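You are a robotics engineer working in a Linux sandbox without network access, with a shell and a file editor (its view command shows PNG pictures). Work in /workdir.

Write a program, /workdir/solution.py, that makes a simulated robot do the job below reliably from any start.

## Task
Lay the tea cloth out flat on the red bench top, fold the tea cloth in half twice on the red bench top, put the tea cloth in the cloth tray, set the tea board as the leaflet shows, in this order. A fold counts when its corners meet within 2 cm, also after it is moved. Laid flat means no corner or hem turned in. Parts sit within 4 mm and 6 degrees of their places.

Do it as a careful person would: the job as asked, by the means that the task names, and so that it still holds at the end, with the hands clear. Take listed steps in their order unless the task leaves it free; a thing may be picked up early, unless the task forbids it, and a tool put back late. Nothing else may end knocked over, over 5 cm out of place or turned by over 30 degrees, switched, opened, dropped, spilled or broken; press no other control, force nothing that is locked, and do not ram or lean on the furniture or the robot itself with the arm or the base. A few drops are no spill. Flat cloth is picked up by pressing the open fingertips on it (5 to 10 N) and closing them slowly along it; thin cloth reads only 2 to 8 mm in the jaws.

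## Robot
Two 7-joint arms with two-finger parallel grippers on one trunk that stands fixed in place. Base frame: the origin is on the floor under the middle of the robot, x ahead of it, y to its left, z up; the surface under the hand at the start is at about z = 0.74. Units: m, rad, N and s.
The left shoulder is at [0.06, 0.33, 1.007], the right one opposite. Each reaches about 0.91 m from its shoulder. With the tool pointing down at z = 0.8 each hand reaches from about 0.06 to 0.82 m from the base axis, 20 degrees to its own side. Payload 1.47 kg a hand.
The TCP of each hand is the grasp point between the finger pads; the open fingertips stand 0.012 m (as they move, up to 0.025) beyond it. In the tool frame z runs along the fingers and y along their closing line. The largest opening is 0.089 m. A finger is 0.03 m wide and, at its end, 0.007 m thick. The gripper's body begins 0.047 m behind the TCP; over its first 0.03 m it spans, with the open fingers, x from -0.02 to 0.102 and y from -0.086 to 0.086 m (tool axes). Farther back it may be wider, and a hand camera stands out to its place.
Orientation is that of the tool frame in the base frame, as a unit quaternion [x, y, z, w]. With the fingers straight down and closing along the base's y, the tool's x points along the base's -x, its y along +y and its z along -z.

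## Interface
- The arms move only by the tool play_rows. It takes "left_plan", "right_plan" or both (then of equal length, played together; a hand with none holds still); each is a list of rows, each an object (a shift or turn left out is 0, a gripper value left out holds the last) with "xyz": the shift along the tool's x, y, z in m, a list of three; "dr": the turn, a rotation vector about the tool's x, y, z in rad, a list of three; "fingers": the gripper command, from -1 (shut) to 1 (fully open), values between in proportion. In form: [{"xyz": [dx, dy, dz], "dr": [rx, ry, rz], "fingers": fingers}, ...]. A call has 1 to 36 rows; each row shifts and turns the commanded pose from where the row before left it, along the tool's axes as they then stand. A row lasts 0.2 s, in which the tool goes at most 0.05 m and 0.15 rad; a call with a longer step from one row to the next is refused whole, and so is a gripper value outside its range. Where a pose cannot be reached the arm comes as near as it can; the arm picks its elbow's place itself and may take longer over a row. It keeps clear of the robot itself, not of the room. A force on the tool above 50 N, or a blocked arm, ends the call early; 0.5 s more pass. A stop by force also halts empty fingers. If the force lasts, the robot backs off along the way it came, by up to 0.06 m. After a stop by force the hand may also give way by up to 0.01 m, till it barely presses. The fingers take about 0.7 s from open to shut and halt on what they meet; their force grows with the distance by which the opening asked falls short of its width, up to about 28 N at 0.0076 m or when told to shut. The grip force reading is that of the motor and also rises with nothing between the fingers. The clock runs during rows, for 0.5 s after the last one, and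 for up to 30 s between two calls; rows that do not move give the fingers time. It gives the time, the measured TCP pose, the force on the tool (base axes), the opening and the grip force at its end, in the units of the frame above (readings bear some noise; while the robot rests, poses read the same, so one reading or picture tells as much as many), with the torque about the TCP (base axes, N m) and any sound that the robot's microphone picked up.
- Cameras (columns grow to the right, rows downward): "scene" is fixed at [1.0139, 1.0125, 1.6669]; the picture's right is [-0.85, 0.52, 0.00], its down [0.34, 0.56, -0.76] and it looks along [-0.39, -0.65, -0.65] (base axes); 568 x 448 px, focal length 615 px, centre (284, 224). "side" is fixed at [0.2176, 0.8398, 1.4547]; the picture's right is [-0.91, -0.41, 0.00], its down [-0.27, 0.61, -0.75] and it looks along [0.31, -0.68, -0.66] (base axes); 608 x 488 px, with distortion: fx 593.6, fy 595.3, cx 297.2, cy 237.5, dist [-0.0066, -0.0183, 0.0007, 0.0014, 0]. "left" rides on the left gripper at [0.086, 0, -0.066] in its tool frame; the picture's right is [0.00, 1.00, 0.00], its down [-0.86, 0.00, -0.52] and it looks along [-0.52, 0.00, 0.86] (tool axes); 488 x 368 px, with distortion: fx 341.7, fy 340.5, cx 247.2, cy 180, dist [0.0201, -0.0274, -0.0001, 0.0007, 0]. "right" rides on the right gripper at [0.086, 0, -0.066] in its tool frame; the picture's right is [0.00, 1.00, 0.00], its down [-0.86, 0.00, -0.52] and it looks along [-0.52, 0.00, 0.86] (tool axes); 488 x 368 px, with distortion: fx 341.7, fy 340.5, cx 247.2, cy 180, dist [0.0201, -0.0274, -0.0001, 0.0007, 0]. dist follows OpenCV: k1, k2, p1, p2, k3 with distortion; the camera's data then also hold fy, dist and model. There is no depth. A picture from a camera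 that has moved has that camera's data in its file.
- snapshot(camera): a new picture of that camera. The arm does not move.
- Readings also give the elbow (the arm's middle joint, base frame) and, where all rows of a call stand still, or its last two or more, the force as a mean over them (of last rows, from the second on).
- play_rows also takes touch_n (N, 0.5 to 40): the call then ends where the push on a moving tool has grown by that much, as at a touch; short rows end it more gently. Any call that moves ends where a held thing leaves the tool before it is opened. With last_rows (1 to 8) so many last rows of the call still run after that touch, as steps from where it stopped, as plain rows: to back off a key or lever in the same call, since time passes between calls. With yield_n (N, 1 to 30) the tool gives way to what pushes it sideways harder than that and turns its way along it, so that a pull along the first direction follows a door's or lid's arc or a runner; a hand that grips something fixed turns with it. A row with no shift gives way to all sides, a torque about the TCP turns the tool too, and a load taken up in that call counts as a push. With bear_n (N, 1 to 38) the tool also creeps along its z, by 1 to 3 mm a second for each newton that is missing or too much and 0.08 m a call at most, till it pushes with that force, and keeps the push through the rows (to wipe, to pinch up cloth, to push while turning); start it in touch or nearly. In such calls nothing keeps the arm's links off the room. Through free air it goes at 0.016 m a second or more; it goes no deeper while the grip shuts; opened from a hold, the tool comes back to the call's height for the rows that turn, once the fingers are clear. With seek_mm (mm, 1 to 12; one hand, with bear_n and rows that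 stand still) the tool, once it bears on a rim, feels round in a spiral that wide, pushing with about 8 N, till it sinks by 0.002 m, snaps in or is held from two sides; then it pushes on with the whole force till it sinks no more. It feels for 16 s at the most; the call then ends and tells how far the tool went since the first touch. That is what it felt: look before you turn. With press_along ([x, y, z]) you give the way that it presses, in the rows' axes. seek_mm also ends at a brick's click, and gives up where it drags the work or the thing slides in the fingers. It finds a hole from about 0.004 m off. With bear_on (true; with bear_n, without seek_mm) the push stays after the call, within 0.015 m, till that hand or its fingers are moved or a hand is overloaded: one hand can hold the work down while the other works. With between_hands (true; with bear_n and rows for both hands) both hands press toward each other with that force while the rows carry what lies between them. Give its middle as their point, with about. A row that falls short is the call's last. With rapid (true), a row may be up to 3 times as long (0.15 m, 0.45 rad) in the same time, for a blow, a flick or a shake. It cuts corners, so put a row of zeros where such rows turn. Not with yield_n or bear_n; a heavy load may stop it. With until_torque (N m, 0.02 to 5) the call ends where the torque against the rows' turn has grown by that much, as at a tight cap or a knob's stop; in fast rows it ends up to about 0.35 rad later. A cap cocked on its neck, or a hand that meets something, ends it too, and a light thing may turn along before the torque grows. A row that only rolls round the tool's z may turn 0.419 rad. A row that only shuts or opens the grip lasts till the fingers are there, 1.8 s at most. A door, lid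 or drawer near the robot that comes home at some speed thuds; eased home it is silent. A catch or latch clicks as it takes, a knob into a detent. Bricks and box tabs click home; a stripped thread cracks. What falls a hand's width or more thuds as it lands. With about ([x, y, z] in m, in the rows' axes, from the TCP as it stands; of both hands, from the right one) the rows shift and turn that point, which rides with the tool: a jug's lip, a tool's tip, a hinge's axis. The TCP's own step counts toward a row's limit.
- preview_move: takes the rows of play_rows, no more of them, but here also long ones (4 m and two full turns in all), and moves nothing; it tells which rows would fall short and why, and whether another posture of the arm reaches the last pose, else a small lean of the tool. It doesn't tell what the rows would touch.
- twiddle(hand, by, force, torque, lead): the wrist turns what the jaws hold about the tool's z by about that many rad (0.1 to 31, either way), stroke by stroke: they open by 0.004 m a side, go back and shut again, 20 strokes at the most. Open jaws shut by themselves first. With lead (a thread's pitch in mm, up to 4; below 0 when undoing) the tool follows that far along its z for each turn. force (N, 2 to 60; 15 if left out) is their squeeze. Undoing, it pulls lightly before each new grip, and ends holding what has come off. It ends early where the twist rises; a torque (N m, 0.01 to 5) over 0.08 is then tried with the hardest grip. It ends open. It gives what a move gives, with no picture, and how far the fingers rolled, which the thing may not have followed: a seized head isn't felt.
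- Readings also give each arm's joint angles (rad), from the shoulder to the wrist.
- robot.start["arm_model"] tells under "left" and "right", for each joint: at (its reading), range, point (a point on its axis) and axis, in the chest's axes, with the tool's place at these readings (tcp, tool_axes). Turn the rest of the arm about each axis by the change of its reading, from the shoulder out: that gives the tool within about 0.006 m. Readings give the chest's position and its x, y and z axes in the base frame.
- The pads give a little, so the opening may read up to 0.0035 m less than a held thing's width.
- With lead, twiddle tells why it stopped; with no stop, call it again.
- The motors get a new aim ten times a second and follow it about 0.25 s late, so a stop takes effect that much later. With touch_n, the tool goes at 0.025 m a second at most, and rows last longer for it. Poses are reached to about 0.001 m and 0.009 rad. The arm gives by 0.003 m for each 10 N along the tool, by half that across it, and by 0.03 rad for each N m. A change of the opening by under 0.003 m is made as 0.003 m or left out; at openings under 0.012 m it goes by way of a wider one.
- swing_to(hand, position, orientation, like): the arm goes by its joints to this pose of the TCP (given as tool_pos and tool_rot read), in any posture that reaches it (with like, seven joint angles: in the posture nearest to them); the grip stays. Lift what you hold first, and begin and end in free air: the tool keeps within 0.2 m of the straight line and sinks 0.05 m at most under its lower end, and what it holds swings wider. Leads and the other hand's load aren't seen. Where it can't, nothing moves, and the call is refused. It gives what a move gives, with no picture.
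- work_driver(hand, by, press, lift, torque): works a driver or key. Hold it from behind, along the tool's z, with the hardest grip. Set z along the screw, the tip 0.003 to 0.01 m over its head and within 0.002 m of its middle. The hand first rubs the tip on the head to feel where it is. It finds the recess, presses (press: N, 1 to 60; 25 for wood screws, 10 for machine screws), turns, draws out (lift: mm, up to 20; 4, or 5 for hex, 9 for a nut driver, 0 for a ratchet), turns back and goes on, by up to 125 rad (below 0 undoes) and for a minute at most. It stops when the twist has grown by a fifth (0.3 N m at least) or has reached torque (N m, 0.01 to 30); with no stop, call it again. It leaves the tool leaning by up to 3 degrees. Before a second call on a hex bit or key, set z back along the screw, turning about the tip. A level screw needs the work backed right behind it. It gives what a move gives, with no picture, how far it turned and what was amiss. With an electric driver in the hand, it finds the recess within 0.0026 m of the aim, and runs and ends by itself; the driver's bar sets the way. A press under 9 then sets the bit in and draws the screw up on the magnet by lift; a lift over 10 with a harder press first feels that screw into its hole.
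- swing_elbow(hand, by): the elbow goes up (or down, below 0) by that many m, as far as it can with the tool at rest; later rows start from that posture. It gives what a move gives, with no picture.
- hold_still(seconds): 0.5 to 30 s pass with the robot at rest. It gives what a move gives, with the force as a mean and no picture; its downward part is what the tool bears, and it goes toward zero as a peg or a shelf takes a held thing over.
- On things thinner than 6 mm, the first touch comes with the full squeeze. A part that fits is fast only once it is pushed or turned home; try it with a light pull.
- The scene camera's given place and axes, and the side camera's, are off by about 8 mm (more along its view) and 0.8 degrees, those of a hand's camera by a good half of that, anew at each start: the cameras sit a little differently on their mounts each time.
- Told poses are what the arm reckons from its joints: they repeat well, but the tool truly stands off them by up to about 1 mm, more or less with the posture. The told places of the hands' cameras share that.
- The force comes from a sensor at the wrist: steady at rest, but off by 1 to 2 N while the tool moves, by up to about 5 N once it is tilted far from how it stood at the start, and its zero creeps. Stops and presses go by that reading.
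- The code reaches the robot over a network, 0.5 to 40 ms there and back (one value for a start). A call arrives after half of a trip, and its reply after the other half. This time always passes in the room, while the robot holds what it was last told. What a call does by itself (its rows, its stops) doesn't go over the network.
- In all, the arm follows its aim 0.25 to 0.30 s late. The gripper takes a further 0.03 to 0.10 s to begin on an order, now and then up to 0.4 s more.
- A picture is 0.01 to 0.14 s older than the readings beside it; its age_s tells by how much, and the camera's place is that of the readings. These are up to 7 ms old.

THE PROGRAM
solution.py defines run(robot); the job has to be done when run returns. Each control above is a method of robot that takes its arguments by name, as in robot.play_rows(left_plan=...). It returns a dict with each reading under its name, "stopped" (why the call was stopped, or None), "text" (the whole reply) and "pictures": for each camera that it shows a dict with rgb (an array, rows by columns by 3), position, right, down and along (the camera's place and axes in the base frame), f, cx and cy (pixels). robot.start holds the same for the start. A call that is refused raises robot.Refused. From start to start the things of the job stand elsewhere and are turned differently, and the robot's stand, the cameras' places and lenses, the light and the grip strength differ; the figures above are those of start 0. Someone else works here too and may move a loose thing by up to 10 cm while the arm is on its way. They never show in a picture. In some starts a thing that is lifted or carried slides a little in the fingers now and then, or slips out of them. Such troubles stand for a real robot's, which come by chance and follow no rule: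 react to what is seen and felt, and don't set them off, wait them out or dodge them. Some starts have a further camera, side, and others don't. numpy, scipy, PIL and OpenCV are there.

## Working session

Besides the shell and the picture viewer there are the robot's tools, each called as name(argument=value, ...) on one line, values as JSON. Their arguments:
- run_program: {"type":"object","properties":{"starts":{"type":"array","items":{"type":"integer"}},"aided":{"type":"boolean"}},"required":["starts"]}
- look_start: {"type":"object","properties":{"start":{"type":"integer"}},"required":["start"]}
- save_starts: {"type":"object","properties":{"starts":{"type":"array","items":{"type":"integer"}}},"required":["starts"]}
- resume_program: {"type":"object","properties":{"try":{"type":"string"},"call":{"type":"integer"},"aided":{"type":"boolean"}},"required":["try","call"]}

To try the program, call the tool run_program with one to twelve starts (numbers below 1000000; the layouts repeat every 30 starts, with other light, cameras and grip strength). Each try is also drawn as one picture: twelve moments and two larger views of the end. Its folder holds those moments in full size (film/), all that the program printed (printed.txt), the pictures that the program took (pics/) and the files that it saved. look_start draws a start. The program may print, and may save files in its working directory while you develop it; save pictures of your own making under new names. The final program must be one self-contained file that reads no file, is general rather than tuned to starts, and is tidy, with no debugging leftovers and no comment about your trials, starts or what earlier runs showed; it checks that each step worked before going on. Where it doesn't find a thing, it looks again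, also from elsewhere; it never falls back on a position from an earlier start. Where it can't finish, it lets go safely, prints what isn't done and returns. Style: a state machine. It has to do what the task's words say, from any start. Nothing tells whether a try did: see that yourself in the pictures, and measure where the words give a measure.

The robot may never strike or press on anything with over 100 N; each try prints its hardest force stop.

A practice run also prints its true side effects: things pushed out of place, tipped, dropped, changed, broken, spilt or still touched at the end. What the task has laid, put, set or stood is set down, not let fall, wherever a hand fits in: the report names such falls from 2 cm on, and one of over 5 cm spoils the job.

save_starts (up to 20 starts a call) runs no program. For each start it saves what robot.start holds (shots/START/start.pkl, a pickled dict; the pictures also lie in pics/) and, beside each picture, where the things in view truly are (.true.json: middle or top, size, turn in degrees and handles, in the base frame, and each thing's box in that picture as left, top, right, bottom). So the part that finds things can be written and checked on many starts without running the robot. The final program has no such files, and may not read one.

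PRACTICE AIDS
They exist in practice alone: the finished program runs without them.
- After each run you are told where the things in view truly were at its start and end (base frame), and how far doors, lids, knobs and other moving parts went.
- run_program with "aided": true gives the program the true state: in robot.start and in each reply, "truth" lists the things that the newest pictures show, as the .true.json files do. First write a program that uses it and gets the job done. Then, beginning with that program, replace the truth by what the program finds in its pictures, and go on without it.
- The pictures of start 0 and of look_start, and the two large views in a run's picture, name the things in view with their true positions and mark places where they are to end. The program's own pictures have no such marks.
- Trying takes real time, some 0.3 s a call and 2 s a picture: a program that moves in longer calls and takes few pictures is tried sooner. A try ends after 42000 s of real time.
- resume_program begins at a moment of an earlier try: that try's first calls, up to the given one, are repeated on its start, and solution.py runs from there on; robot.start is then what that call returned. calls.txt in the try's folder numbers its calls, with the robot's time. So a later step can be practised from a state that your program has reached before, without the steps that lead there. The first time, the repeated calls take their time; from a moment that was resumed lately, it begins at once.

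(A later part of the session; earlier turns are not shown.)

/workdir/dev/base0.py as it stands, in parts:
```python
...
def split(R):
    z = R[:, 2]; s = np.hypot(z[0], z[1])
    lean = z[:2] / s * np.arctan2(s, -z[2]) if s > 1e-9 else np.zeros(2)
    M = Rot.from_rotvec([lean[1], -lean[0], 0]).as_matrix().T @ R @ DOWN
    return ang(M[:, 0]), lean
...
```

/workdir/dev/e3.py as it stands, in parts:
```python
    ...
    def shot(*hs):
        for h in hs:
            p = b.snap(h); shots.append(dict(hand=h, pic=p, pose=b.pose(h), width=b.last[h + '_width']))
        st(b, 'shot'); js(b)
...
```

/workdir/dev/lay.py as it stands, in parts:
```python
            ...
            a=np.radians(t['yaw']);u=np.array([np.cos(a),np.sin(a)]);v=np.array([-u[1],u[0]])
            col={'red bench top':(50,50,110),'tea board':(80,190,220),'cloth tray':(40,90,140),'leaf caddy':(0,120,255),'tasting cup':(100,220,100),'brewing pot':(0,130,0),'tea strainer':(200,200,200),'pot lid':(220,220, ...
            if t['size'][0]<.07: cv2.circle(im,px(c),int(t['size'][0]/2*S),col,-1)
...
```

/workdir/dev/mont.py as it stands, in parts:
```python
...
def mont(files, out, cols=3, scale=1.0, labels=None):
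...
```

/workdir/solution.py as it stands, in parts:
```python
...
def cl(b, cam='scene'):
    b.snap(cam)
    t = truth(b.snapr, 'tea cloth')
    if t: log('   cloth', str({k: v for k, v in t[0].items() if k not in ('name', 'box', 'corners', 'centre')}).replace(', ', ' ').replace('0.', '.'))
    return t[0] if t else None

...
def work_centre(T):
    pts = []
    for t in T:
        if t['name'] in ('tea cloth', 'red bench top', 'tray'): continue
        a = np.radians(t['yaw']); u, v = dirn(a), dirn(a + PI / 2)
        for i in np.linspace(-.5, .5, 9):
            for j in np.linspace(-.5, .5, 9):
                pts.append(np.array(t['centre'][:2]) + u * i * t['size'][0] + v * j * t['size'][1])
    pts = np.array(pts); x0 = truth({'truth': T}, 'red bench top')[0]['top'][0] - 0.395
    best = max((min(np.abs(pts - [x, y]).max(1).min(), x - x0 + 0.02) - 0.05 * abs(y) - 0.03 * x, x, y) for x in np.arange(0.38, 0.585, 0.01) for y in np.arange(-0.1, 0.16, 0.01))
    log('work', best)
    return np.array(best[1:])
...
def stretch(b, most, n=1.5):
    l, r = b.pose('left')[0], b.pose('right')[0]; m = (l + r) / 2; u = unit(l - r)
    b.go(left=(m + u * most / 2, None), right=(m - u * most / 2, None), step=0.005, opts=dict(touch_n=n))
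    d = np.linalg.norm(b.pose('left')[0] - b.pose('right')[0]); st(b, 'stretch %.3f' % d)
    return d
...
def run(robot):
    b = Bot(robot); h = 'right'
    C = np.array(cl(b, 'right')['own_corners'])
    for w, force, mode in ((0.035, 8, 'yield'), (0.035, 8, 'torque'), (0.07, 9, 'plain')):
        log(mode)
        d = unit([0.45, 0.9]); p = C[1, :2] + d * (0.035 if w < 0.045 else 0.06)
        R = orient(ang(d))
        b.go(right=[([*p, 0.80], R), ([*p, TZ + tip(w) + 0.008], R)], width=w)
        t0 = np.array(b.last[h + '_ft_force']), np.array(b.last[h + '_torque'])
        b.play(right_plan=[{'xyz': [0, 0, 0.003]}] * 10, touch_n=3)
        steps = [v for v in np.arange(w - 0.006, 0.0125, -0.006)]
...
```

```bash
cd /workdir && cat > dev/head.py <<'E'
import numpy as np, cv2, json, pickle, os, sys
from scipy import ndimage, optimize
from scipy.spatial.transform import Rotation as Rot
START = int(os.getcwd().split('start')[-1].split('_')[0]) if 'start' in os.getcwd() else 0
_log = open('log.txt', 'a') if 'runs' in os.getcwd() else sys.stdout
def log(*a): print(' '.join(str(x) for x in a).replace(', ', ' ').replace(' 0.', ' .').replace('[0.', '[.').replace('-0.', '-.').replace('np.float64', ''), file=_log, flush=True)
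np.set_printoptions(precision=3, suppress=True, linewidth=200)
def truth(rep, name): return [t for t in rep.get('truth', []) if t['name'] == name]
E
cat > dev/m_geo.py <<'E'
PI = np.pi
HANDS = ("left", "right")
OTHER = {"left": "right", "right": "left"}
SIDE = {"left": 1.0, "right": -1.0}
SHOULDER = {"left": np.array([0.06, 0.33, 1.007]), "right": np.array([0.06, -0.33, 1.007])}
BENCH_Z = 0.74
OPEN = 0.089
CAMERA_AT = np.array([0.086, 0.0, -0.066])
CAMERA_AXES = np.array([[0, 1, 0], [-0.855, 0, -0.518], [-0.518, 0, 0.855]]).T
CAMERA_TILT = 0.545
HAND_BALLS = np.array([  # x, y, z in the tool frame and radius
    [0, 0, 0.005, 0.022], [0, 0.03, -0.055, 0.04], [0, -0.03, -0.055, 0.04], [0, 0, -0.11, 0.058],
    [-0.03, 0, -0.11, 0.035], [0.088, 0, -0.072, 0.03], [0, 0, -0.18, 0.05], [0, 0, -0.25, 0.06]])


class Trouble(Exception):
    """A step did not come out as it should."""


def wrap(angle):
    return (angle + PI) % (2 * PI) - PI


def norm(v):
    return np.linalg.norm(v, axis=-1)


def unit(v):
    return np.asarray(v, float) / max(norm(v), 1e-12)


def heading(angle):
    return np.array([np.cos(angle), np.sin(angle)])


def angle_of(v):
    return float(np.arctan2(v[1], v[0]))


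def across(v):
    return np.array([-v[1], v[0]])


def above(xy, height):
    return np.array([xy[0], xy[1], BENCH_Z + height])


def tip_length(width):
    """How far the fingertips stand beyond the TCP at an opening."""
    return np.sqrt(0.055 ** 2 - (width / 2 - 0.009) ** 2) - 0.030


def finger_command(width):
    return float(np.clip(2 * width / OPEN - 1, -1, 1))


# A pose is [x, y, z, yaw, lean x, lean y]. The hand's camera looks along the yaw, the
# jaws close across it, and the lean is the way in which the fingers tip from straight down.

def rotation(pose):
    lean = Rot.from_rotvec([pose[5], -pose[4], 0]).as_matrix()
    return lean @ Rot.from_euler("z", pose[3]).as_matrix() @ np.diag([-1.0, 1.0, -1.0])


def easy_yaw(hand, point):
    """The yaw at which the last joint stands in the middle of its range."""
    return angle_of(point[:2] - SHOULDER[hand][:2]) + PI


def twist(hand, point, yaw):
    return wrap(yaw - easy_yaw(hand, point))


def wrist_distance(hand, pose):
    z = rotation(pose)[:, 2]
    flange = pose[:3] - 0.2467 * z - SHOULDER[hand]
    return norm(flange - 0.076 * unit(flange - z * (flange @ z)))


def pose_at(hand, point, yaw, lean=(0, 0), beyond=0.0):
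    """The pose with the spot `beyond` the TCP at a point, leaning outward if the reach needs it."""
    point = np.asarray(point, float)
    outward = unit(point[:2] - SHOULDER[hand][:2])
    for extra in np.arange(0, 0.9, 0.01):
        pose = np.r_[point, yaw, np.add(lean, extra * outward)]
        pose[:3] -= beyond * rotation(pose)[:, 2]
        if wrist_distance(hand, pose) < 0.636:
            break
    return pose


def view_pose(target, distance, yaw, tilt=CAMERA_TILT):
    """The pose that aims the hand's camera at a target; the full tilt looks straight down."""
    pose = np.r_[0, 0, 0, yaw, -tilt * heading(yaw)]
    pose[:3] = target - rotation(pose) @ (CAMERA_AT + distance * CAMERA_AXES[:, 2])
    return pose


def hand_balls(hand, pose):
    R = rotation(pose)
    centres = pose[:3] + HAND_BALLS[:, :3] @ R.T
    inward = unit(SHOULDER[hand] - centres[-1])
    centres = np.vstack([centres, centres[-1] + 0.076 * unit(inward - R[:, 2] * (inward @ R[:, 2]))])
    return centres, np.r_[HAND_BALLS[:, 3], 0.06]


def hand_gap(left, right):
    (a, ra), (b, rb) = hand_balls("left", left), hand_balls("right", right)
    return (norm(a[:, None] - b[None]) - ra[:, None] - rb[None]).min()
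E
cat > dev/m_arm.py <<'E'
class Arms:
    """Moves both arms through lists of poses and keeps the last readings."""

    def __init__(self, robot):
        self.robot = robot
        self.last = robot.start

    def pose(self, hand):
        R = Rot.from_quat(self.last[hand + "_tool_rot"]).as_matrix()
        lean = unit(R[:2, 2]) * np.arctan2(norm(R[:2, 2]), -R[2, 2])
        level = Rot.from_rotvec([lean[1], -lean[0], 0]).as_matrix().T @ R
        return np.r_[self.last[hand + "_tool_pos"], angle_of(-level[:, 0]), lean]

    def width(self, hand):
        return self.last[hand + "_width"]

    def tip(self, hand):
        pose = self.pose(hand)
        return pose[:3] + tip_length(self.width(hand)) * rotation(pose)[:, 2]

    def force(self, hand):
        return np.array(self.last.get(hand + "_mean force", self.last[hand + "_ft_force"]))

    def play(self, plans, **options):
        self.last = self.robot.play_rows(**{hand + "_plan": rows for hand, rows in plans.items()}, **options)
        return self.last["stopped"]

    def rows(self, ways, step, turn):
        tracks = {}
        for hand, way in ways.items():
            track = np.vstack([self.pose(hand), way])
            track[:, 3] = [easy_yaw(hand, p) + twist(hand, p, p[3]) for p in track]
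            tracks[hand] = track
        legs = np.diff(np.array(list(tracks.values())), axis=1)
        counts = np.ceil(np.maximum(norm(legs[..., :3]) / step, norm(legs[..., 3:]) / turn).max(0) + 1e-6).astype(int)
        plans = {}
        for hand, track in tracks.items():
            poses = np.vstack([track[:1]] + [np.linspace(track[i], track[i + 1], n + 1)[1:] for i, n in enumerate(counts)])
            turns = [rotation(p) for p in poses]
            plans[hand] = [{"xyz": (turns[i].T @ (poses[i + 1, :3] - poses[i, :3])).tolist(),
                            "dr": Rot.from_matrix(turns[i].T @ turns[i + 1]).as_rotvec().tolist()}
                           for i in range(len(poses) - 1)]
        return plans

    def move(self, ways, step=0.045, turn=0.13, width=None, **options):
        """Takes each hand through its poses. Returns why it stopped if options allow a stop."""
        ways = {hand: np.atleast_2d(way) for hand, way in ways.items()}
        plans = self.rows(ways, step, turn)
        if width is not None:
            for rows in plans.values():
                rows[0]["fingers"] = finger_command(width)
        for first in range(0, len(next(iter(plans.values()))), 36):
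            stopped = self.play({hand: rows[first:first + 36] for hand, rows in plans.items()}, **options)
            if stopped and options:
                return stopped
            if stopped:
                raise Trouble("a move was stopped: " + str(stopped))
        for hand, way in ways.items():
            if norm(self.pose(hand)[:3] - way[-1, :3]) > 0.015:
                log("SHORT", hand, way[-1], self.pose(hand), self.last[hand + "_joint angles"])
                raise Trouble("the %s hand fell short" % hand)
        return None

    def shift(self, hands, by, **options):
        return self.move({hand: self.pose(hand) + np.r_[by, 0, 0, 0] for hand in hands}, **options)

    def grip(self, hands, width):
        self.play({hand: [{"fingers": finger_command(width)}] for hand in hands})

    def swing(self, hand, pose):
        """Goes to a pose by the joints, into the posture with the elbow up and the wrist untwisted."""
        bearing = easy_yaw(hand, pose) - PI
        like = [-SIDE[hand] * bearing, -0.3, 0, 2.0, 0, 1.4, 0]
        self.last = self.robot.swing_to(hand=hand, position=pose[:3].tolist(), like=like,
                                        orientation=Rot.from_matrix(rotation(pose)).as_quat().tolist())

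    def view(self, hand):
        self.shot = self.robot.snapshot(camera=hand)
        return View(self.shot["pictures"][hand], self.width(hand))
E
cat > dev/m_view.py <<'E'
class View:
    """One picture of a hand's camera, with its geometry."""

    def __init__(self, picture, width):
        self.rgb = picture["rgb"]
        self.axes = np.array([picture["right"], picture["down"], picture["along"]], float).T
        self.eye = np.array(picture["position"], float)
        self.K = np.array([[picture["f"], 0, picture["cx"]], [0, picture.get("fy", picture["f"]), picture["cy"]], [0, 0, 1.0]])
        self.dist = np.array(picture.get("dist", np.zeros(5)), float)
        self.clear = np.full(self.rgb.shape[:2], 255, np.uint8)
        end = tip_length(width) + 0.003
        for side in (-1, 1):
            box = [[x, side * (width / 2 + y), z] for x in (-0.018, 0.018)
                   for y, z in ((-0.003, end), (0.011, end), (-0.003, -0.05), (0.034, -0.05))]
            outline = self.pixels((np.array(box) - CAMERA_AT) @ CAMERA_AXES)
            cv2.fillConvexPoly(self.clear, cv2.convexHull(outline.astype(np.int32)), 0)

    def pixels(self, seen):
        depth = np.maximum(seen[..., 2], 1e-3)
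        x, y = seen[..., 0] / depth, seen[..., 1] / depth
        r = np.minimum(x * x + y * y, 1.2)
        k1, k2, p1, p2, k3 = self.dist
        gain = 1 + r * (k1 + r * (k2 + r * k3))
        u = x * gain + 2 * p1 * x * y + p2 * (r + 2 * x * x)
        v = y * gain + p1 * (r + 2 * y * y) + 2 * p2 * x * y
        return np.stack([self.K[0, 0] * u + self.K[0, 2], self.K[1, 1] * v + self.K[1, 2]], -1)

    def project(self, points):
        return self.pixels((np.asarray(points, float) - self.eye) @ self.axes)

    def ground(self, pixels, z):
        """Where the rays through the pixels meet the level z."""
        pixels = np.asarray(pixels, float)
        flat = cv2.undistortPoints(pixels.reshape(-1, 1, 2), self.K, self.dist).reshape(-1, 2)
        rays = np.c_[flat, np.ones(len(flat))] @ self.axes.T
        return (self.eye + rays * ((z - self.eye[2]) / rays[:, 2])[:, None]).reshape(pixels.shape[:-1] + (3,))

    def plan(self, grid, z, image=None):
        """The picture drawn onto a level grid, and which cells it shows."""
        pixels = self.project(np.dstack([grid.points(), np.full(grid.shape, z)])).astype(np.float32)
        return (cv2.remap(self.rgb if image is None else image, pixels, None, cv2.INTER_LINEAR),
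                cv2.remap(self.clear, pixels, None, cv2.INTER_NEAREST) > 0)


class Grid:
    """Square cells over a part of the bench; rows run along x and columns along y."""

    def __init__(self, low, high, cell):
        self.low, self.cell = np.asarray(low, float), cell
        self.shape = tuple(np.ceil((np.asarray(high) - self.low) / cell).astype(int))

    def points(self):
        return self.low + self.cell * np.moveaxis(np.indices(self.shape), 0, -1)

    def sample(self, image, points, outside=0.0):
        index = (np.asarray(points, float)[..., :2] - self.low) / self.cell
        values = ndimage.map_coordinates(image, index.reshape(-1, 2).T, output=np.float32, order=1, cval=outside)
        return values.reshape(index.shape[:-1])


def tints(rgb, blur=0.8):
    """Green over red, blue over green, and brightness, all as logarithms."""
    level = np.log(cv2.GaussianBlur(rgb.astype(np.float32), (0, 0), blur) + 6)
    return level[..., 1] - level[..., 0], level[..., 2] - level[..., 1], level.mean(-1)
E
cat > dev/t2.py <<'E'
exec(open('dev/head.py').read()); [exec(open(f'dev/m_{k}.py').read(),globals()) for k in('geo','view')]
sys.path.insert(0,'dev'); from mont import mont
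def load(f,w):
    p=json.load(open(f[:-4]+'.json')); p['rgb']=cv2.imread(f)[...,::-1].copy(); return View(p,w)
ims=[]
for f,w in [('runs/009_start24/pics/017_right.png',.089),('runs/009_start28/pics/016_right.png',.089),('runs/009_start14/pics/017_right.png',.089),('runs/009_start24/pics/024_right.png',0),('runs/009_start14/pics/049_right.png',.089),('runs/008_start14/pics/005_right.png',.089)]:
    v=load(f,w); u,b,l=tints(v.rgb)
    ok=v.clear>0
    lo=np.percentile(u[ok],10); ref=np.median(u[ok&(u<lo+.15)])
    im=v.rgb[...,::-1].copy()
    for m,c in((u-ref>.3,(0,255,0)),(v.clear==0,(255,0,0))):
        cv2.drawContours(im,cv2.findContours(m.astype(np.uint8),cv2.RETR_LIST,cv2.CHAIN_APPROX_NONE)[0],-1,c,1)
    ims.append(im)
mont(ims,'view/a.png',3,1)
print([ (w,round(tip_length(w),4)) for w in (0,.02,.04,.07,.089)])
E
python3 dev/t2.py
```

```text
[(0, np.float64(0.0243)), (0.02, np.float64(0.025)), (0.04, np.float64(0.0239)), (0.07, np.float64(0.0185)), (0.089, np.float64(0.012))]
```

View /workdir/view/a.png

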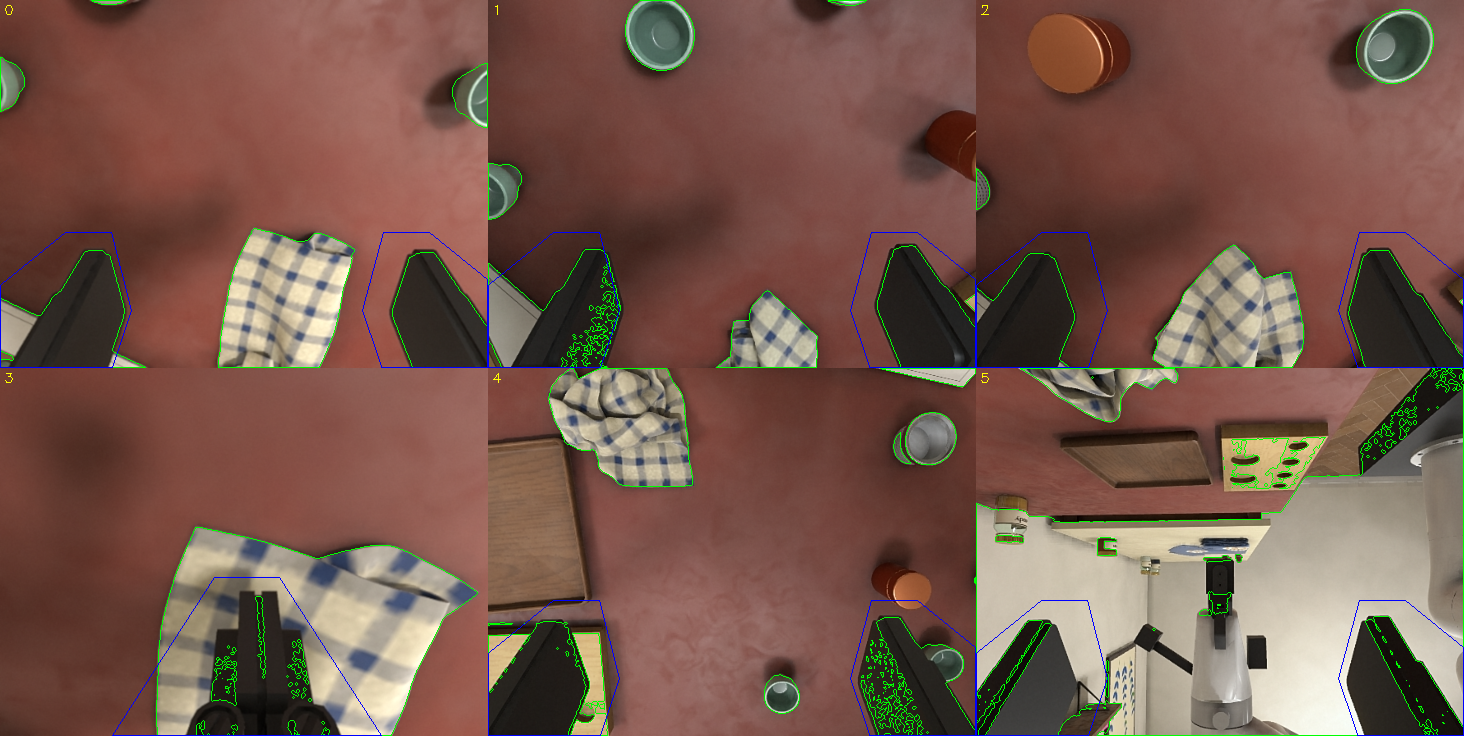

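```bash
cd /workdir && cat > dev/x_truth.py <<'E'
KIND = {'tasting cup': 'cup', 'brewing pot': 'pot', 'tea strainer': 'strainer', 'pot lid': 'lid', 'leaf caddy': 'caddy'}
SIZE = {'cup': (0.044, 0.038), 'pot': (0.058, 0.062), 'strainer': (0.058, 0.045), 'lid': (0.051, 0.03), 'caddy': (0.044, 0.064)}
MAP = Grid([0.1, -0.95], [1.2, 1.15], 0.005)
def rect_mask(t, grow=0):
    c = np.array(t.get('centre', t.get('top'))[:2]); u = heading(np.radians(t['yaw'])); P = MAP.points() - c
    return (abs(P @ u) < t['size'][0] / 2 + grow) & (abs(P @ across(u)) < t['size'][1] / 2 + grow)
def reach(hand, xy): return norm(np.asarray(xy)[..., :2] - SHOULDER[hand][:2])
def truth_world(a):
    T = []
    def add(rep):
        for t in rep['truth']:
            k = t.get('centre', t.get('top'))
            if not any(u['name'] == t['name'] and norm(np.subtract(u.get('centre', u.get('top')), k)) < .02 for u in T): T.append(t)
    add(a.robot.start)
    a.swing('left', pose_at('left', [0.40, 0.42, 1.1], PI)); a.swing('right', pose_at('right', [0.40, -0.3, 1.1], PI))
    if not any(t['name'] == 'leaflet' for t in T) or len([t for t in T if t['name'] in KIND]) < 8 or not any(t['name'] == 'cloth tray' for t in T):
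        a.move({'left': view_pose([0.72, 0.3, BENCH_Z], 0.62, PI, 0.95), 'right': view_pose([0.65, -0.12, BENCH_Z], 0.62, PI, 0.95)})
        for h in HANDS: a.view(h); add(a.shot)
        a.move({'left': pose_at('left', [0.40, 0.42, 1.1], PI), 'right': pose_at('right', [0.40, -0.3, 1.1], PI)})
    W = {'truth': T}
    free = rect_mask(truth(W, 'red bench top')[0])
    for t in T:
        if t['name'] in ('leaflet', 'cloth tray', 'tea board'): free &= ~rect_mask(t)
    log('leaflet', truth(W, 'leaflet'))
    room = ndimage.distance_transform_edt(free) * MAP.cell
    parts = [[KIND[t['name']], np.array(t['centre'][:2])] for t in T if t['name'] in KIND]
    return W, free, room, parts
def choose_zone(free, parts):
    box = ndimage.distance_transform_cdt(free, 'chessboard') * MAP.cell
    P = MAP.points()
    cost = 8 * np.maximum(0.21 - box, 0)
    for h in HANDS: cost += 6 * np.maximum(reach(h, P + [0.15, SIDE[h] * 0.06]) - 0.70, 0)
    cost += 0.5 * norm(P - [0.48, 0.0])
    for k, p in parts: cost += 0.03 * (abs(P - p).max(-1) < 0.25)
    i = np.unravel_index(np.argmin(cost), cost.shape); log('zone', P[i], box[i])
    return P[i], box[i]
def clear_zone(a, zone, room, parts, heap):
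    P = MAP.points()
    for part in sorted(parts, key=lambda p: p[1][1]):
        kind, p = part
        if abs(p - zone).max() > 0.245 and norm(p - heap) > 0.17: continue
        best = (9, None, None)
        for h in HANDS:
            if reach(h, p) > 0.70: continue
            ok = (room > 0.05) & (abs(P - zone).max(-1) > 0.26) & (reach(h, P) < 0.68) & (reach(h, P) > 0.25) & (norm(P - heap) > 0.19)
            for k, q in parts:
                if q is not p: ok &= norm(P - q) > 0.08
            cost = np.where(ok, norm(P - p) + 0.3 * reach(h, p), 9); i = np.unravel_index(np.argmin(cost), cost.shape)
            if cost[i] < best[0]: best = (cost[i], h, P[i])
        _, h, q = best; d, ht = SIZE[kind]; log('move', kind, p, h, q)
        others = np.array([r for k, r in parts if r is not p] + [heap])
        def yaw_for(p):
            return max(easy_yaw(h, p) + np.arange(-1.5, 1.6, 0.25), key=lambda y: min(0.06, min(norm(others - p - s * 0.045 * across(heading(y))).min() for s in (-1, 1))) - 0.002 * abs(twist(h, p, y)))
        z = max(ht - 0.01, 0.03); y0, y1 = yaw_for(p), yaw_for(q)
        a.move({h: [pose_at(h, above(p, 0.13), y0), pose_at(h, above(p, z), y0)]}, width=d + 0.024)
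        a.grip([h], 0)
        a.move({h: [pose_at(h, above(p, z + 0.08), y0), pose_at(h, above(q, z + 0.08), y1), pose_at(h, above(q, z + 0.02), y1), pose_at(h, above(q, z + 0.0005), y1)]})
        log('   w', a.width(h))
        a.grip([h], d + 0.024)
        a.move({h: pose_at(h, above(q, 0.14), y1)})
        if h == 'left' or q[1] > -0.2: a.move({h: rest(h)})
        part[1] = q
    a.move({h: rest(h) for h in HANDS})
def rest(h): return pose_at(h, [0.38, 0.45 * SIDE[h], 1.02], PI)
def cl(a):
    t = truth(a.shot, 'tea cloth')
    if t: log('   cloth', t[0]['own_corners'], 'open', t[0]['lies_open'], 'top', t[0]['top_z'])
    return np.array(t[0]['own_corners']) if t else None
def st(a, tag, hs=HANDS):
    l = a.last
    log(tag, 't', l['time'], *[f"| {h[0]} {a.tip(h)} F{a.force(h)} w{l[h+'_width']}" for h in hs], (l['stopped'] or '')[:20])
def scene(a):
    a.shot = a.robot.snapshot(camera='scene'); return cl(a)
E
cat > dev/x_cloth.py <<'E'
SIDE_LENGTH = 0.3
def cloth_mask(view, grid, allowed=None):
    green, blue, light = tints(view.rgb)
    seen = view.clear > 0
    low = np.percentile(green[seen], 10)
    bench = seen & (green < low + 0.15)
    image, shown = view.plan(grid, BENCH_Z + 0.002, np.dstack([green - np.median(green[bench]), blue - np.median(blue[bench]), light - np.median(light[bench])]))
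    mask = shown & (image[..., 0] > 0.3) & (image[..., 1] > -0.17) & (image[..., 2] > -0.9)
    if allowed is not None: mask &= allowed
    mask = ndimage.binary_fill_holes(ndimage.binary_opening(ndimage.binary_closing(mask, iterations=2), iterations=1))
    labels, n = ndimage.label(mask)
    if n == 0: return mask, shown
    return labels == 1 + np.argmax(np.bincount(labels.ravel())[1:]), shown
def tip_of(mask, grid, direction):
    P = grid.points()[mask]
    tip = P[np.argmax(P @ direction)]
    near = P[norm(P - tip) < 0.07]
    return tip, unit(near.mean(0) - tip)
def jaw_yaw(hand, inward): return angle_of(inward) - SIDE[hand] * PI / 2
def pinch(a, grips, width, force=9, keep=1.0):
    """grips: hand -> (place of the outer finger, inward direction, yaw)"""
    ways = {}
    for h, (p, d, yaw) in grips.items():
        c = p + d * (width / 2 + 0.0035)
        ways[h] = [pose_at(h, above(c, z), yaw, beyond=tip_length(width)) for z in (0.12, 0.045)]
    a.move(ways, width=width)
    for h in grips:
        a.move({h: pose_at(h, above(a.tip(h), -0.008), a.pose(h)[3], beyond=tip_length(width))}, step=0.005, touch_n=3)
    steps = list(np.arange(width - 0.006, 0.0125, -0.006)) + [0]
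    plans = {}
    for h, (p, d, yaw) in grips.items():
        R = rotation(a.pose(h)); plans[h] = [{}, {}]; w0 = width
        for w in steps:
            plans[h].append({'fingers': finger_command(w), 'xyz': (R.T @ np.r_[d, 0] * keep * (w0 - w) / 2).tolist()}); w0 = w
        plans[h] += [{}]
    a.play(plans, bear_n=force); st(a, 'pinch', grips)
    a.shift(grips, [0, 0, 0.025], step=0.0125); st(a, 'held', grips)
    return all(a.width(h) > 0.0008 for h in grips)
def unpinch(a, inward, width, force=6, keep=1.0):
    for h in inward:
        a.move({h: a.pose(h) + [0, 0, BENCH_Z - 0.008 - a.tip(h)[2], 0, 0, 0]}, step=0.005, touch_n=2)
    plans = {}
    for h, d in inward.items():
        R = rotation(a.pose(h)); plans[h] = [{}]; w0 = 0.003
        for w in np.arange(0.012, width + 0.001, 0.006):
            plans[h].append({'fingers': finger_command(w), 'xyz': (R.T @ np.r_[d, 0] * keep * (w0 - w) / 2).tolist()}); w0 = w
        plans[h] += [{}]
    a.play(plans, bear_n=force); st(a, 'unpinch', inward)
    a.shift(inward, [0, 0, 0.05], step=0.025)
def tp(h, xy, z, yaw, lean=(0, 0)): return pose_at(h, above(xy, z), yaw, lean, beyond=0.0245)
def stretch(a, most, n=1.5):
    l, r = a.pose('left'), a.pose('right'); u = np.r_[unit(l[:3] - r[:3]), 0, 0, 0]; d = norm(a.tip('left') - a.tip('right'))
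    a.move({'left': l + u * (most - d) / 2, 'right': r - u * (most - d) / 2}, step=0.005, touch_n=n)
    d = norm(a.tip('left') - a.tip('right')); st(a, 'stretch %.3f' % d)
    return d
def look(a, h, target, dist, zone_grid, allowed, name=None):
    pose = view_pose(above(target, 0), dist, PI + SIDE[h] * -0.0)
    a.move({h: pose}, width=OPEN)
    v = a.view(h); C = cl(a)
    mask, shown = cloth_mask(v, zone_grid, allowed)
    im = v.plan(zone_grid, BENCH_Z + 0.002)[0][..., ::-1].copy()
    cv2.drawContours(im, cv2.findContours(mask.astype(np.uint8), cv2.RETR_LIST, cv2.CHAIN_APPROX_NONE)[0], -1, (0, 255, 0), 1)
    im = im[::-1, ::-1].copy()
    if C is not None:
        for k, c in enumerate(C):
            i = np.array(zone_grid.shape) - 1 - (c[:2] - zone_grid.low) / zone_grid.cell
            cv2.circle(im, (int(i[1]), int(i[0])), 4, (0, 255, 255), 1); cv2.putText(im, str(k), (int(i[1]) + 5, int(i[0])), 0, 0.5, (0, 255, 255), 1)
    look.n += 1; cv2.imwrite('o%02d.png' % look.n, im)
    return mask, C
look.n = 0
E
cat > dev/e7.py <<'E'
def run(robot):
    a = Arms(robot)
    W, free, room, parts = truth_world(a)
    zone, half = choose_zone(free, parts); half = min(half, 0.21)
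    heap = np.array(truth(W, 'tea cloth')[0]['centre'][:2])
    clear_zone(a, zone, room, parts, heap)
    G = Grid(zone - 0.3, zone + 0.3, 0.0015)
    allowed = MAP.sample(room, G.points()) > 0.004
    for k, p in parts: allowed &= norm(G.points() - p) > 0.05
    V = START // 30
    width = 0.06
    h = 'left'
    mask, C = look(a, h, heap - [0.05, 0], 0.42, G, allowed)
    tip, d = tip_of(mask, G, heading([2.2, 0.9, 1.5, 3.0][V % 4]))
    log('tip', tip, d)
    if not pinch(a, {h: (tip + 0.015 * d, d, jaw_yaw(h, d))}, width): return
    # one-hand lay
    near = zone[0] - half + 0.04
    end = np.array([near, zone[1] + SIDE[h] * 0.14]); u = unit([1, -SIDE[h] * 0.55]); yaw = jaw_yaw(h, u)
    a.move({h: [tp(h, a.tip(h), 0.30, a.pose(h)[3]), tp(h, end + u * 0.40, 0.38, yaw)]})
    scene(a)
    a.move({h: [tp(h, end + u * 0.06, 0.05, yaw), tp(h, end, 0.03, yaw)]}, step=0.03)
    for cycle in range(2):
        g = OTHER[h]
        mask, C = look(a, g, zone + [-0.02, -SIDE[h] * 0.03], 0.5, G, allowed)
        tip, d = tip_of(mask, G, u); log('tip', tip, d, norm(tip - a.tip(h)[:2]))
        for attempt in range(2):
            if pinch(a, {g: (tip + 0.015 * d, d, jaw_yaw(g, d))}, width + 0.02 * attempt): break
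            a.grip([g], OPEN); mask, C = look(a, g, zone + [-0.02, -SIDE[h] * 0.03], 0.5, G, allowed)
            tip, d = tip_of(mask, G, u)
        else: return
        span = min(norm(a.tip('left') - a.tip('right')), 0.3) - 0.02
        yaws = {k: jaw_yaw(k, [1, -SIDE[k]]) for k in HANDS}
        leans = {k: [0, -SIDE[k] * 0.15] for k in HANDS}
        far = near + 0.30
        def both(x, z, s): return {k: tp(k, [x, zone[1] + SIDE[k] * s / 2], z, yaws[k], leans[k]) for k in HANDS}
        span = max(span, 0.15)
        a.move({k: [tp(k, a.tip(k), 0.2, a.pose(k)[3]), both(far, 0.32, span)[k]] for k in HANDS}, step=0.035)
        span = stretch(a, 0.42) - 0.006
        a.move(both(far, 0.30, span)); scene(a)
        a.move({k: [both(near + 0.05, 0.05, span)[k], both(near + 0.02, 0.025, span)[k]] for k in HANDS}, step=0.03)
        rel = [h] if cycle == 0 else HANDS
        unpinch(a, {k: SIDE[k] * across(heading(a.pose(k)[3])) for k in rel}, width)
        a.move({k: [a.pose(k) + [0, 0, 0.1, 0, 0, 0], rest(k)] for k in rel})
        h = g; u = np.array([1.0, 0])
    look(a, 'right', zone - [0.03, 0], 0.55, G, allowed)
E
cat > dev/mk.sh <<'E'
#!/bin/bash
cd /workdir/dev; cat head.py m_geo.py m_arm.py m_view.py x_truth.py x_cloth.py "$@" > ../solution.py; python3 -m py_compile ../solution.py && rm -rf ../__pycache__
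E
cat > dev/osh.sh <<'E'
#!/bin/bash
# osh.sh PREFIX cols scale : one row of o*.png per run
cd /workdir
python3 - "$@" <<'P'
import sys,glob,re; sys.path.insert(0,'dev'); from mont import mont
pre,cols,scale=sys.argv[1],int(sys.argv[2]),float(sys.argv[3]); pat=sys.argv[4] if len(sys.argv)>4 else 'o*.png'
F=[];L=[]
for d in sorted(glob.glob(f'runs/{pre}*'),key=lambda d:int(re.findall(r'start(\d+)',d)[0])):
    f=sorted(glob.glob(d+'/'+pat)); f+=['']*(-len(f)%cols); F+=f; L+=[d.split('_',1)[1][5:]+' '+x.split('/')[-1][:-4] for x in f]
mont(F,'view/a.png',cols,scale,L)
P
E
chmod +x dev/*.sh; dev/mk.sh e7.py
```

```text
(no output)
```

run_program(starts=[4,8,14,18,54,58], aided=true)

```text
start 4: the program crashed; ended at 26 s after 14 calls; force stops 0; side effects: none; picture: runs/012_start4/film.png
truly, at the start (base frame, m): tea cloth middle [0.512, -0.081, 0.756], its own corners [[0.51, 0.021, 0.741], [0.454, -0.047, 0.744], [0.437, -0.14, 0.741], [0.605, -0.126, 0.741]], 27% lying open; red bench top top [0.625, -0.07, 0.74], turned -90.0 degrees; tray top [0.699, 0.259, 0.745], turned -92.0 degrees; tea board middle [0.334, 0.207, 0.751], turned 79.0 degrees; brewing pot middle [0.441, -0.252, 0.771], turned -2.0 degrees; leaf caddy middle [0.265, -0.307, 0.772], turned -83.0 degrees; tasting cup middle [0.608, -0.369, 0.759], turned 133.0 degrees; tasting cup middle [0.276, -0.528, 0.759], turned 102.0 degrees; tasting cup middle [0.648, -0.234, 0.759], turned 61.0 degrees; tasting cup middle [0.465, -0.417, 0.759], turned -126.0 degrees; tea strainer middle [0.348, -0.268, 0.762], turned -31.0 degrees; pot lid middle [0.578, -0.532, 0.755], turned 126.0 degrees
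truly, at the end (base frame, m): tea cloth middle [0.512, -0.081, 0.756], its own corners [[0.51, 0.021, 0.741], [0.454, -0.047, 0.744], [0.437, -0.14, 0.741], [0.605, -0.126, 0.741]], 27% lying open; red bench top top [0.625, -0.07, 0.74], turned -90.0 degrees; tray top [0.699, 0.259, 0.745], turned -92.0 degrees; tea board middle [0.334, 0.207, 0.751], turned 79.0 degrees; brewing pot middle [0.441, -0.252, 0.771], turned -2.0 degrees; leaf caddy middle [0.285, -0.254, 0.762], turned -35.0 degrees; tasting cup middle [0.61, -0.405, 0.759], turned 131.0 degrees; tasting cup middle [0.276, -0.528, 0.759], turned 102.0 degrees; tasting cup middle [0.648, -0.234, 0.759], turned 61.0 degrees; tasting cup middle [0.465, -0.417, 0.759], turned -126.0 degrees; tea strainer middle [0.349, -0.267, 0.762], turned -31.0 degrees; pot lid middle [0.578, -0.532, 0.755], turned 126.0 degrees
Traceback (most recent call last):
  File "solution.py", line 409, in run
    clear_zone(a, zone, room, parts, heap)
    ~~~~~~~~~~^^^^^^^^^^^^^^^^^^^^^^^^^^^^
  File "solution.py", line 317, in clear_zone
    a.move({h: [pose_at(h, above(p, z + 0.08), y0), pose_at(h, above(q, z + 0.08), y1), pose_at(h, above(q, z + 0.02), y1), pose_at(h, above(q, z + 0.0005), y1)]})
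    ~~~~~~^^^^^^^^^^^^^^^^^^^^^^^^^^^^^^^^^^^^^^^^^^^^^^^^^^^^^^^^^^^^^^^^^^^^^^^^^^^^^^^^^^^^^^^^^^^^^^^^^^^^^^^^^^^^^^^^^^^^^^^^^^^^^^^^^^^^^^^^^^^^^^^^^^^^^^^^^
  File "solution.py", line 174, in move
    raise Trouble("a move was stopped: " + str(stopped))
<run_path>.Trouble: a move was stopped: stopped in row 4 (right hand): the held thing left the tool; the commanded pose is now the measured one

start 8: the program crashed; ended at 60 s after 30 calls; force stops 0; side effects: tc cloth is still touched; picture: runs/012_start8/film.png
truly, at the start (base frame, m): tea cloth middle [0.501, 0.036, 0.759], its own corners [[0.471, 0.122, 0.746], [0.45, 0.027, 0.741], [0.454, -0.044, 0.741], [0.579, 0.053, 0.741]], 21% lying open; red bench top top [0.625, 0.03, 0.74], turned -90.0 degrees; tray top [0.669, 0.295, 0.745], turned -107.0 degrees; tea board middle [0.349, 0.399, 0.751], turned -97.0 degrees; brewing pot middle [0.374, -0.094, 0.771], turned 120.0 degrees; leaf caddy middle [0.332, -0.394, 0.772], turned 180.0 degrees; tasting cup middle [0.463, -0.182, 0.759], turned -103.0 degrees; tasting cup middle [0.66, -0.232, 0.759], turned 76.0 degrees; tasting cup middle [0.59, -0.337, 0.759], turned 146.0 degrees; tasting cup middle [0.279, -0.298, 0.759], turned 82.0 degrees; tea strainer middle [0.574, -0.449, 0.762], turned 20.0 degrees; pot lid middle [0.448, -0.303, 0.755], turned -93.0 degrees; cloth tray middle [0.669, 0.295, 0.749], turned -107.0 degrees; leaflet middle [0.841, -0.09, 0.873], turned -84.0 degrees
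truly, at the end (base frame, m): tea cloth middle [0.357, 0.105, 0.757], its own corners [[0.315, 0.154, 0.769], [0.467, 0.058, 0.742], [0.397, 0.028, 0.747], [0.402, 0.155, 0.741]], 23% lying open; red bench top top [0.625, 0.03, 0.74], turned -90.0 degrees; tray top [0.669, 0.295, 0.745], turned -107.0 degrees; tea board middle [0.349, 0.399, 0.751], turned -97.0 degrees; brewing pot middle [0.41, -0.377, 0.771], turned 132.0 degrees; leaf caddy middle [0.332, -0.394, 0.772], turned 180.0 degrees; tasting cup middle [0.365, -0.29, 0.759], turned -116.0 degrees; tasting cup middle [0.66, -0.29, 0.759], turned 72.0 degrees; tasting cup middle [0.59, -0.337, 0.759], turned 146.0 degrees; tasting cup middle [0.279, -0.298, 0.759], turned 82.0 degrees; tea strainer middle [0.574, -0.449, 0.762], turned 20.0 degrees; pot lid middle [0.448, -0.303, 0.755], turned -93.0 degrees; cloth tray middle [0.669, 0.295, 0.749], turned -107.0 degrees
Traceback (most recent call last):
  File "solution.py", line 431, in run
    if pinch(a, {g: (tip + 0.015 * d, d, jaw_yaw(g, d))}, width + 0.02 * attempt): break
       ~~~~~^^^^^^^^^^^^^^^^^^^^^^^^^^^^^^^^^^^^^^^^^^^^^^^^^^^^^^^^^^^^^^^^^^^^^
  File "solution.py", line 359, in pinch
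    a.move(ways, width=width)
    ~~~~~~^^^^^^^^^^^^^^^^^^^
  File "solution.py", line 178, in move
    raise Trouble("the %s hand fell short" % hand)
<run_path>.Trouble: the right hand fell short

start 14: the program crashed; ended at 110 s after 57 calls; force stops 0; side effects: tc cloth is still touched; picture: runs/012_start14/film.png
truly, at the start (base frame, m): tea cloth middle [0.569, 0.057, 0.759], its own corners [[0.524, 0.139, 0.746], [0.523, 0.045, 0.741], [0.541, -0.043, 0.741], [0.64, 0.071, 0.742]], 22% lying open; red bench top top [0.675, 0.08, 0.74], turned -90.0 degrees; tray top [0.577, 0.357, 0.745], turned -85.0 degrees; tea board middle [0.371, 0.356, 0.751], turned -89.0 degrees; brewing pot middle [0.425, -0.395, 0.771], turned 86.0 degrees; leaf caddy middle [0.507, -0.144, 0.772], turned 62.0 degrees; tasting cup middle [0.363, -0.001, 0.759], turned 176.0 degrees; tasting cup middle [0.504, -0.27, 0.759], turned -63.0 degrees; tasting cup middle [0.403, -0.206, 0.759], turned -165.0 degrees; tasting cup middle [0.58, -0.346, 0.759], turned -46.0 degrees; tea strainer middle [0.677, -0.164, 0.762], turned 114.0 degrees; pot lid middle [0.378, -0.302, 0.755], turned 66.0 degrees; cloth tray middle [0.577, 0.357, 0.749], turned -85.0 degrees
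truly, at the end (base frame, m): tea cloth middle [0.334, 0.017, 0.761], its own corners [[0.35, 0.125, 0.744], [0.298, -0.082, 0.773], [0.325, -0.092, 0.753], [0.338, 0.038, 0.742]], 22% lying open; red bench top top [0.675, 0.08, 0.74], turned -90.0 degrees; tray top [0.577, 0.357, 0.745], turned -85.0 degrees; tea board middle [0.371, 0.356, 0.751], turned -89.0 degrees; brewing pot middle [0.425, -0.395, 0.771], turned 86.0 degrees; leaf caddy middle [0.584, -0.266, 0.772], turned 89.0 degrees; tasting cup middle [0.333, -0.371, 0.759], turned 153.0 degrees; tasting cup middle [0.504, -0.27, 0.759], turned -63.0 degrees; tasting cup middle [0.496, -0.35, 0.759], turned -140.0 degrees; tasting cup middle [0.58, -0.346, 0.759], turned -46.0 degrees; tea strainer middle [0.674, -0.265, 0.762], turned 106.0 degrees; pot lid middle [0.378, -0.302, 0.755], turned 66.0 degrees; cloth tray middle [0.577, 0.357, 0.749], turned -85.0 degrees
Traceback (most recent call last):
  File "solution.py", line 431, in run
    if pinch(a, {g: (tip + 0.015 * d, d, jaw_yaw(g, d))}, width + 0.02 * attempt): break
       ~~~~~^^^^^^^^^^^^^^^^^^^^^^^^^^^^^^^^^^^^^^^^^^^^^^^^^^^^^^^^^^^^^^^^^^^^^
  File "solution.py", line 370, in pinch
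    a.shift(grips, [0, 0, 0.025], step=0.0125); st(a, 'held', grips)
    ~~~~~~~^^^^^^^^^^^^^^^^^^^^^^^^^^^^^^^^^^^
  File "solution.py", line 182, in shift
    return self.move({hand: self.pose(hand) + np.r_[by, 0, 0, 0] for hand in hands}, **options)
           ~~~~~~~~~^^^^^^^^^^^^^^^^^^^^^^^^^^^^^^^^^^^^^^^^^^^^^^^^^^^^^^^^^^^^^^^^^^^^^^^^^^^
  File "solution.py", line 178, in move
    raise Trouble("the %s hand fell short" % hand)
<run_path>.Trouble: the left hand fell short

start 18: the program ran to its end; ended at 124 s after 59 calls; force stops 0; side effects: none; picture: runs/012_start18/film.png
truly, at the start (base frame, m): tea cloth middle [0.653, -0.095, 0.758], its own corners [[0.606, -0.007, 0.745], [0.605, -0.104, 0.741], [0.617, -0.183, 0.741], [0.734, -0.077, 0.741]], 24% lying open; red bench top top [0.775, -0.12, 0.74], turned -90.0 degrees; tray top [0.72, 0.224, 0.745], turned -90.0 degrees; tea board middle [0.502, 0.312, 0.751], turned -92.0 degrees; brewing pot middle [0.762, -0.308, 0.771], turned -55.0 degrees; leaf caddy middle [0.434, -0.11, 0.772], turned -61.0 degrees; tasting cup middle [0.676, -0.392, 0.759], turned -34.0 degrees; tasting cup middle [0.453, -0.191, 0.759], turned -135.0 degrees; tasting cup middle [0.584, -0.52, 0.759], turned -33.0 degrees; tasting cup middle [0.528, -0.336, 0.759], turned 133.0 degrees; tea strainer middle [0.451, -0.302, 0.762], turned -5.0 degrees; pot lid middle [0.66, -0.287, 0.755], turned 129.0 degrees; cloth tray middle [0.72, 0.224, 0.749], turned -90.0 degrees
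truly, at the end (base frame, m): tea cloth middle [0.452, -0.012, 0.756], its own corners [[0.471, -0.033, 0.741], [0.482, -0.013, 0.741], [0.447, -0.139, 0.741], [0.44, 0.051, 0.741]], 20% lying open; red bench top top [0.775, -0.12, 0.74], turned -90.0 degrees; tray top [0.72, 0.224, 0.745], turned -90.0 degrees; tea board middle [0.502, 0.312, 0.751], turned -92.0 degrees; brewing pot middle [0.762, -0.308, 0.771], turned -55.0 degrees; leaf caddy middle [0.596, -0.379, 0.772], turned -96.0 degrees; tasting cup middle [0.676, -0.392, 0.759], turned -34.0 degrees; tasting cup middle [0.455, -0.385, 0.759], turned -148.0 degrees; tasting cup middle [0.584, -0.52, 0.759], turned -33.0 degrees; tasting cup middle [0.528, -0.336, 0.759], turned 133.0 degrees; tea strainer middle [0.451, -0.302, 0.762], turned -5.0 degrees; pot lid middle [0.66, -0.287, 0.755], turned 129.0 degrees

start 54: the program crashed; ended at 62 s after 30 calls; force stops 0; side effects: tc cloth is still touched; picture: runs/012_start54/film.png
truly, at the start (base frame, m): tea cloth middle [0.564, 0.074, 0.756], its own corners [[0.572, 0.166, 0.745], [0.509, 0.107, 0.742], [0.489, 0.039, 0.751], [0.618, 0.04, 0.741]], 25% lying open; red bench top top [0.675, 0.08, 0.74], turned -90.0 degrees; tray top [0.604, 0.427, 0.745], turned -98.0 degrees; tea board middle [0.38, 0.402, 0.751], turned -89.0 degrees; brewing pot middle [0.358, -0.353, 0.771], turned -105.0 degrees; leaf caddy middle [0.76, -0.22, 0.772], turned 23.0 degrees; tasting cup middle [0.332, 0.196, 0.759], turned 97.0 degrees; tasting cup middle [0.605, -0.215, 0.759], turned 14.0 degrees; tasting cup middle [0.357, 0.045, 0.759], turned -95.0 degrees; tasting cup middle [0.635, -0.443, 0.759], turned -17.0 degrees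; tea strainer middle [0.478, -0.196, 0.762], turned -110.0 degrees; pot lid middle [0.369, -0.26, 0.755], turned 165.0 degrees; cloth tray middle [0.604, 0.427, 0.749], turned -98.0 degrees
truly, at the end (base frame, m): tea cloth middle [0.359, 0.198, 0.762], its own corners [[0.29, 0.203, 0.762], [0.385, 0.099, 0.748], [0.421, 0.132, 0.761], [0.389, 0.221, 0.742]], 21% lying open; red bench top top [0.675, 0.08, 0.74], turned -90.0 degrees; tray top [0.604, 0.427, 0.745], turned -98.0 degrees; tea board middle [0.38, 0.402, 0.751], turned -89.0 degrees; brewing pot middle [0.358, -0.353, 0.771], turned -105.0 degrees; leaf caddy middle [0.76, -0.22, 0.772], turned 23.0 degrees; tasting cup middle [0.33, 0.581, 0.759], turned 165.0 degrees; tasting cup middle [0.605, -0.215, 0.759], turned 14.0 degrees; tasting cup middle [0.451, -0.275, 0.759], turned -122.0 degrees; tasting cup middle [0.635, -0.443, 0.759], turned -17.0 degrees; tea strainer middle [0.478, -0.196, 0.762], turned -110.0 degrees; pot lid middle [0.369, -0.26, 0.755], turned 165.0 degrees; cloth tray middle [0.604, 0.427, 0.749], turned -98.0 degrees
Traceback (most recent call last):
  File "solution.py", line 431, in run
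    if pinch(a, {g: (tip + 0.015 * d, d, jaw_yaw(g, d))}, width + 0.02 * attempt): break
       ~~~~~^^^^^^^^^^^^^^^^^^^^^^^^^^^^^^^^^^^^^^^^^^^^^^^^^^^^^^^^^^^^^^^^^^^^^
  File "solution.py", line 359, in pinch
    a.move(ways, width=width)
    ~~~~~~^^^^^^^^^^^^^^^^^^^
  File "solution.py", line 178, in move
    raise Trouble("the %s hand fell short" % hand)
<run_path>.Trouble: the right hand fell short

start 58: the program crashed; ended at 89 s after 45 calls; force stops 0; side effects: tc cloth is still touched; picture: runs/012_start58/film.png
truly, at the start (base frame, m): tea cloth middle [0.562, 0.1, 0.757], its own corners [[0.577, 0.195, 0.743], [0.512, 0.129, 0.741], [0.49, 0.04, 0.741], [0.669, 0.096, 0.741]], 25% lying open; red bench top top [0.675, 0.08, 0.74], turned -90.0 degrees; tray top [0.703, 0.423, 0.745], turned -68.0 degrees; tea board middle [0.369, 0.37, 0.751], turned -89.0 degrees; brewing pot middle [0.55, -0.251, 0.771], turned 57.0 degrees; leaf caddy middle [0.358, 0.108, 0.772], turned 148.0 degrees; tasting cup middle [0.349, -0.052, 0.759], turned 163.0 degrees; tasting cup middle [0.37, -0.362, 0.759], turned 101.0 degrees; tasting cup middle [0.463, -0.113, 0.759], turned -127.0 degrees; tasting cup middle [0.65, -0.141, 0.759], turned -133.0 degrees; tea strainer middle [0.453, -0.296, 0.762], turned -172.0 degrees; pot lid middle [0.394, -0.203, 0.755], turned -98.0 degrees
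truly, at the end (base frame, m): tea cloth middle [0.365, 0.135, 0.764], its own corners [[0.299, 0.131, 0.758], [0.398, 0.043, 0.741], [0.428, 0.065, 0.741], [0.387, 0.185, 0.741]], 20% lying open; red bench top top [0.675, 0.08, 0.74], turned -90.0 degrees; tray top [0.703, 0.423, 0.745], turned -68.0 degrees; tea board middle [0.369, 0.37, 0.751], turned -89.0 degrees; brewing pot middle [0.55, -0.251, 0.771], turned 57.0 degrees; leaf caddy middle [0.495, 0.281, 0.772], turned 179.0 degrees; tasting cup middle [0.449, -0.381, 0.759], turned 151.0 degrees; tasting cup middle [0.37, -0.362, 0.759], turned 101.0 degrees; tasting cup middle [0.529, -0.33, 0.759], turned 134.0 degrees; tasting cup middle [0.651, -0.265, 0.759], turned -144.0 degrees; tea strainer middle [0.453, -0.296, 0.762], turned -172.0 degrees; pot lid middle [0.377, -0.264, 0.755], turned -94.0 degrees
Traceback (most recent call last):
  File "solution.py", line 431, in run
    if pinch(a, {g: (tip + 0.015 * d, d, jaw_yaw(g, d))}, width + 0.02 * attempt): break
       ~~~~~^^^^^^^^^^^^^^^^^^^^^^^^^^^^^^^^^^^^^^^^^^^^^^^^^^^^^^^^^^^^^^^^^^^^^
  File "solution.py", line 359, in pinch
    a.move(ways, width=width)
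    ~~~~~~^^^^^^^^^^^^^^^^^^^
  File "solution.py", line 178, in move
    raise Trouble("the %s hand fell short" % hand)
<run_path>.Trouble: the right hand fell short
```

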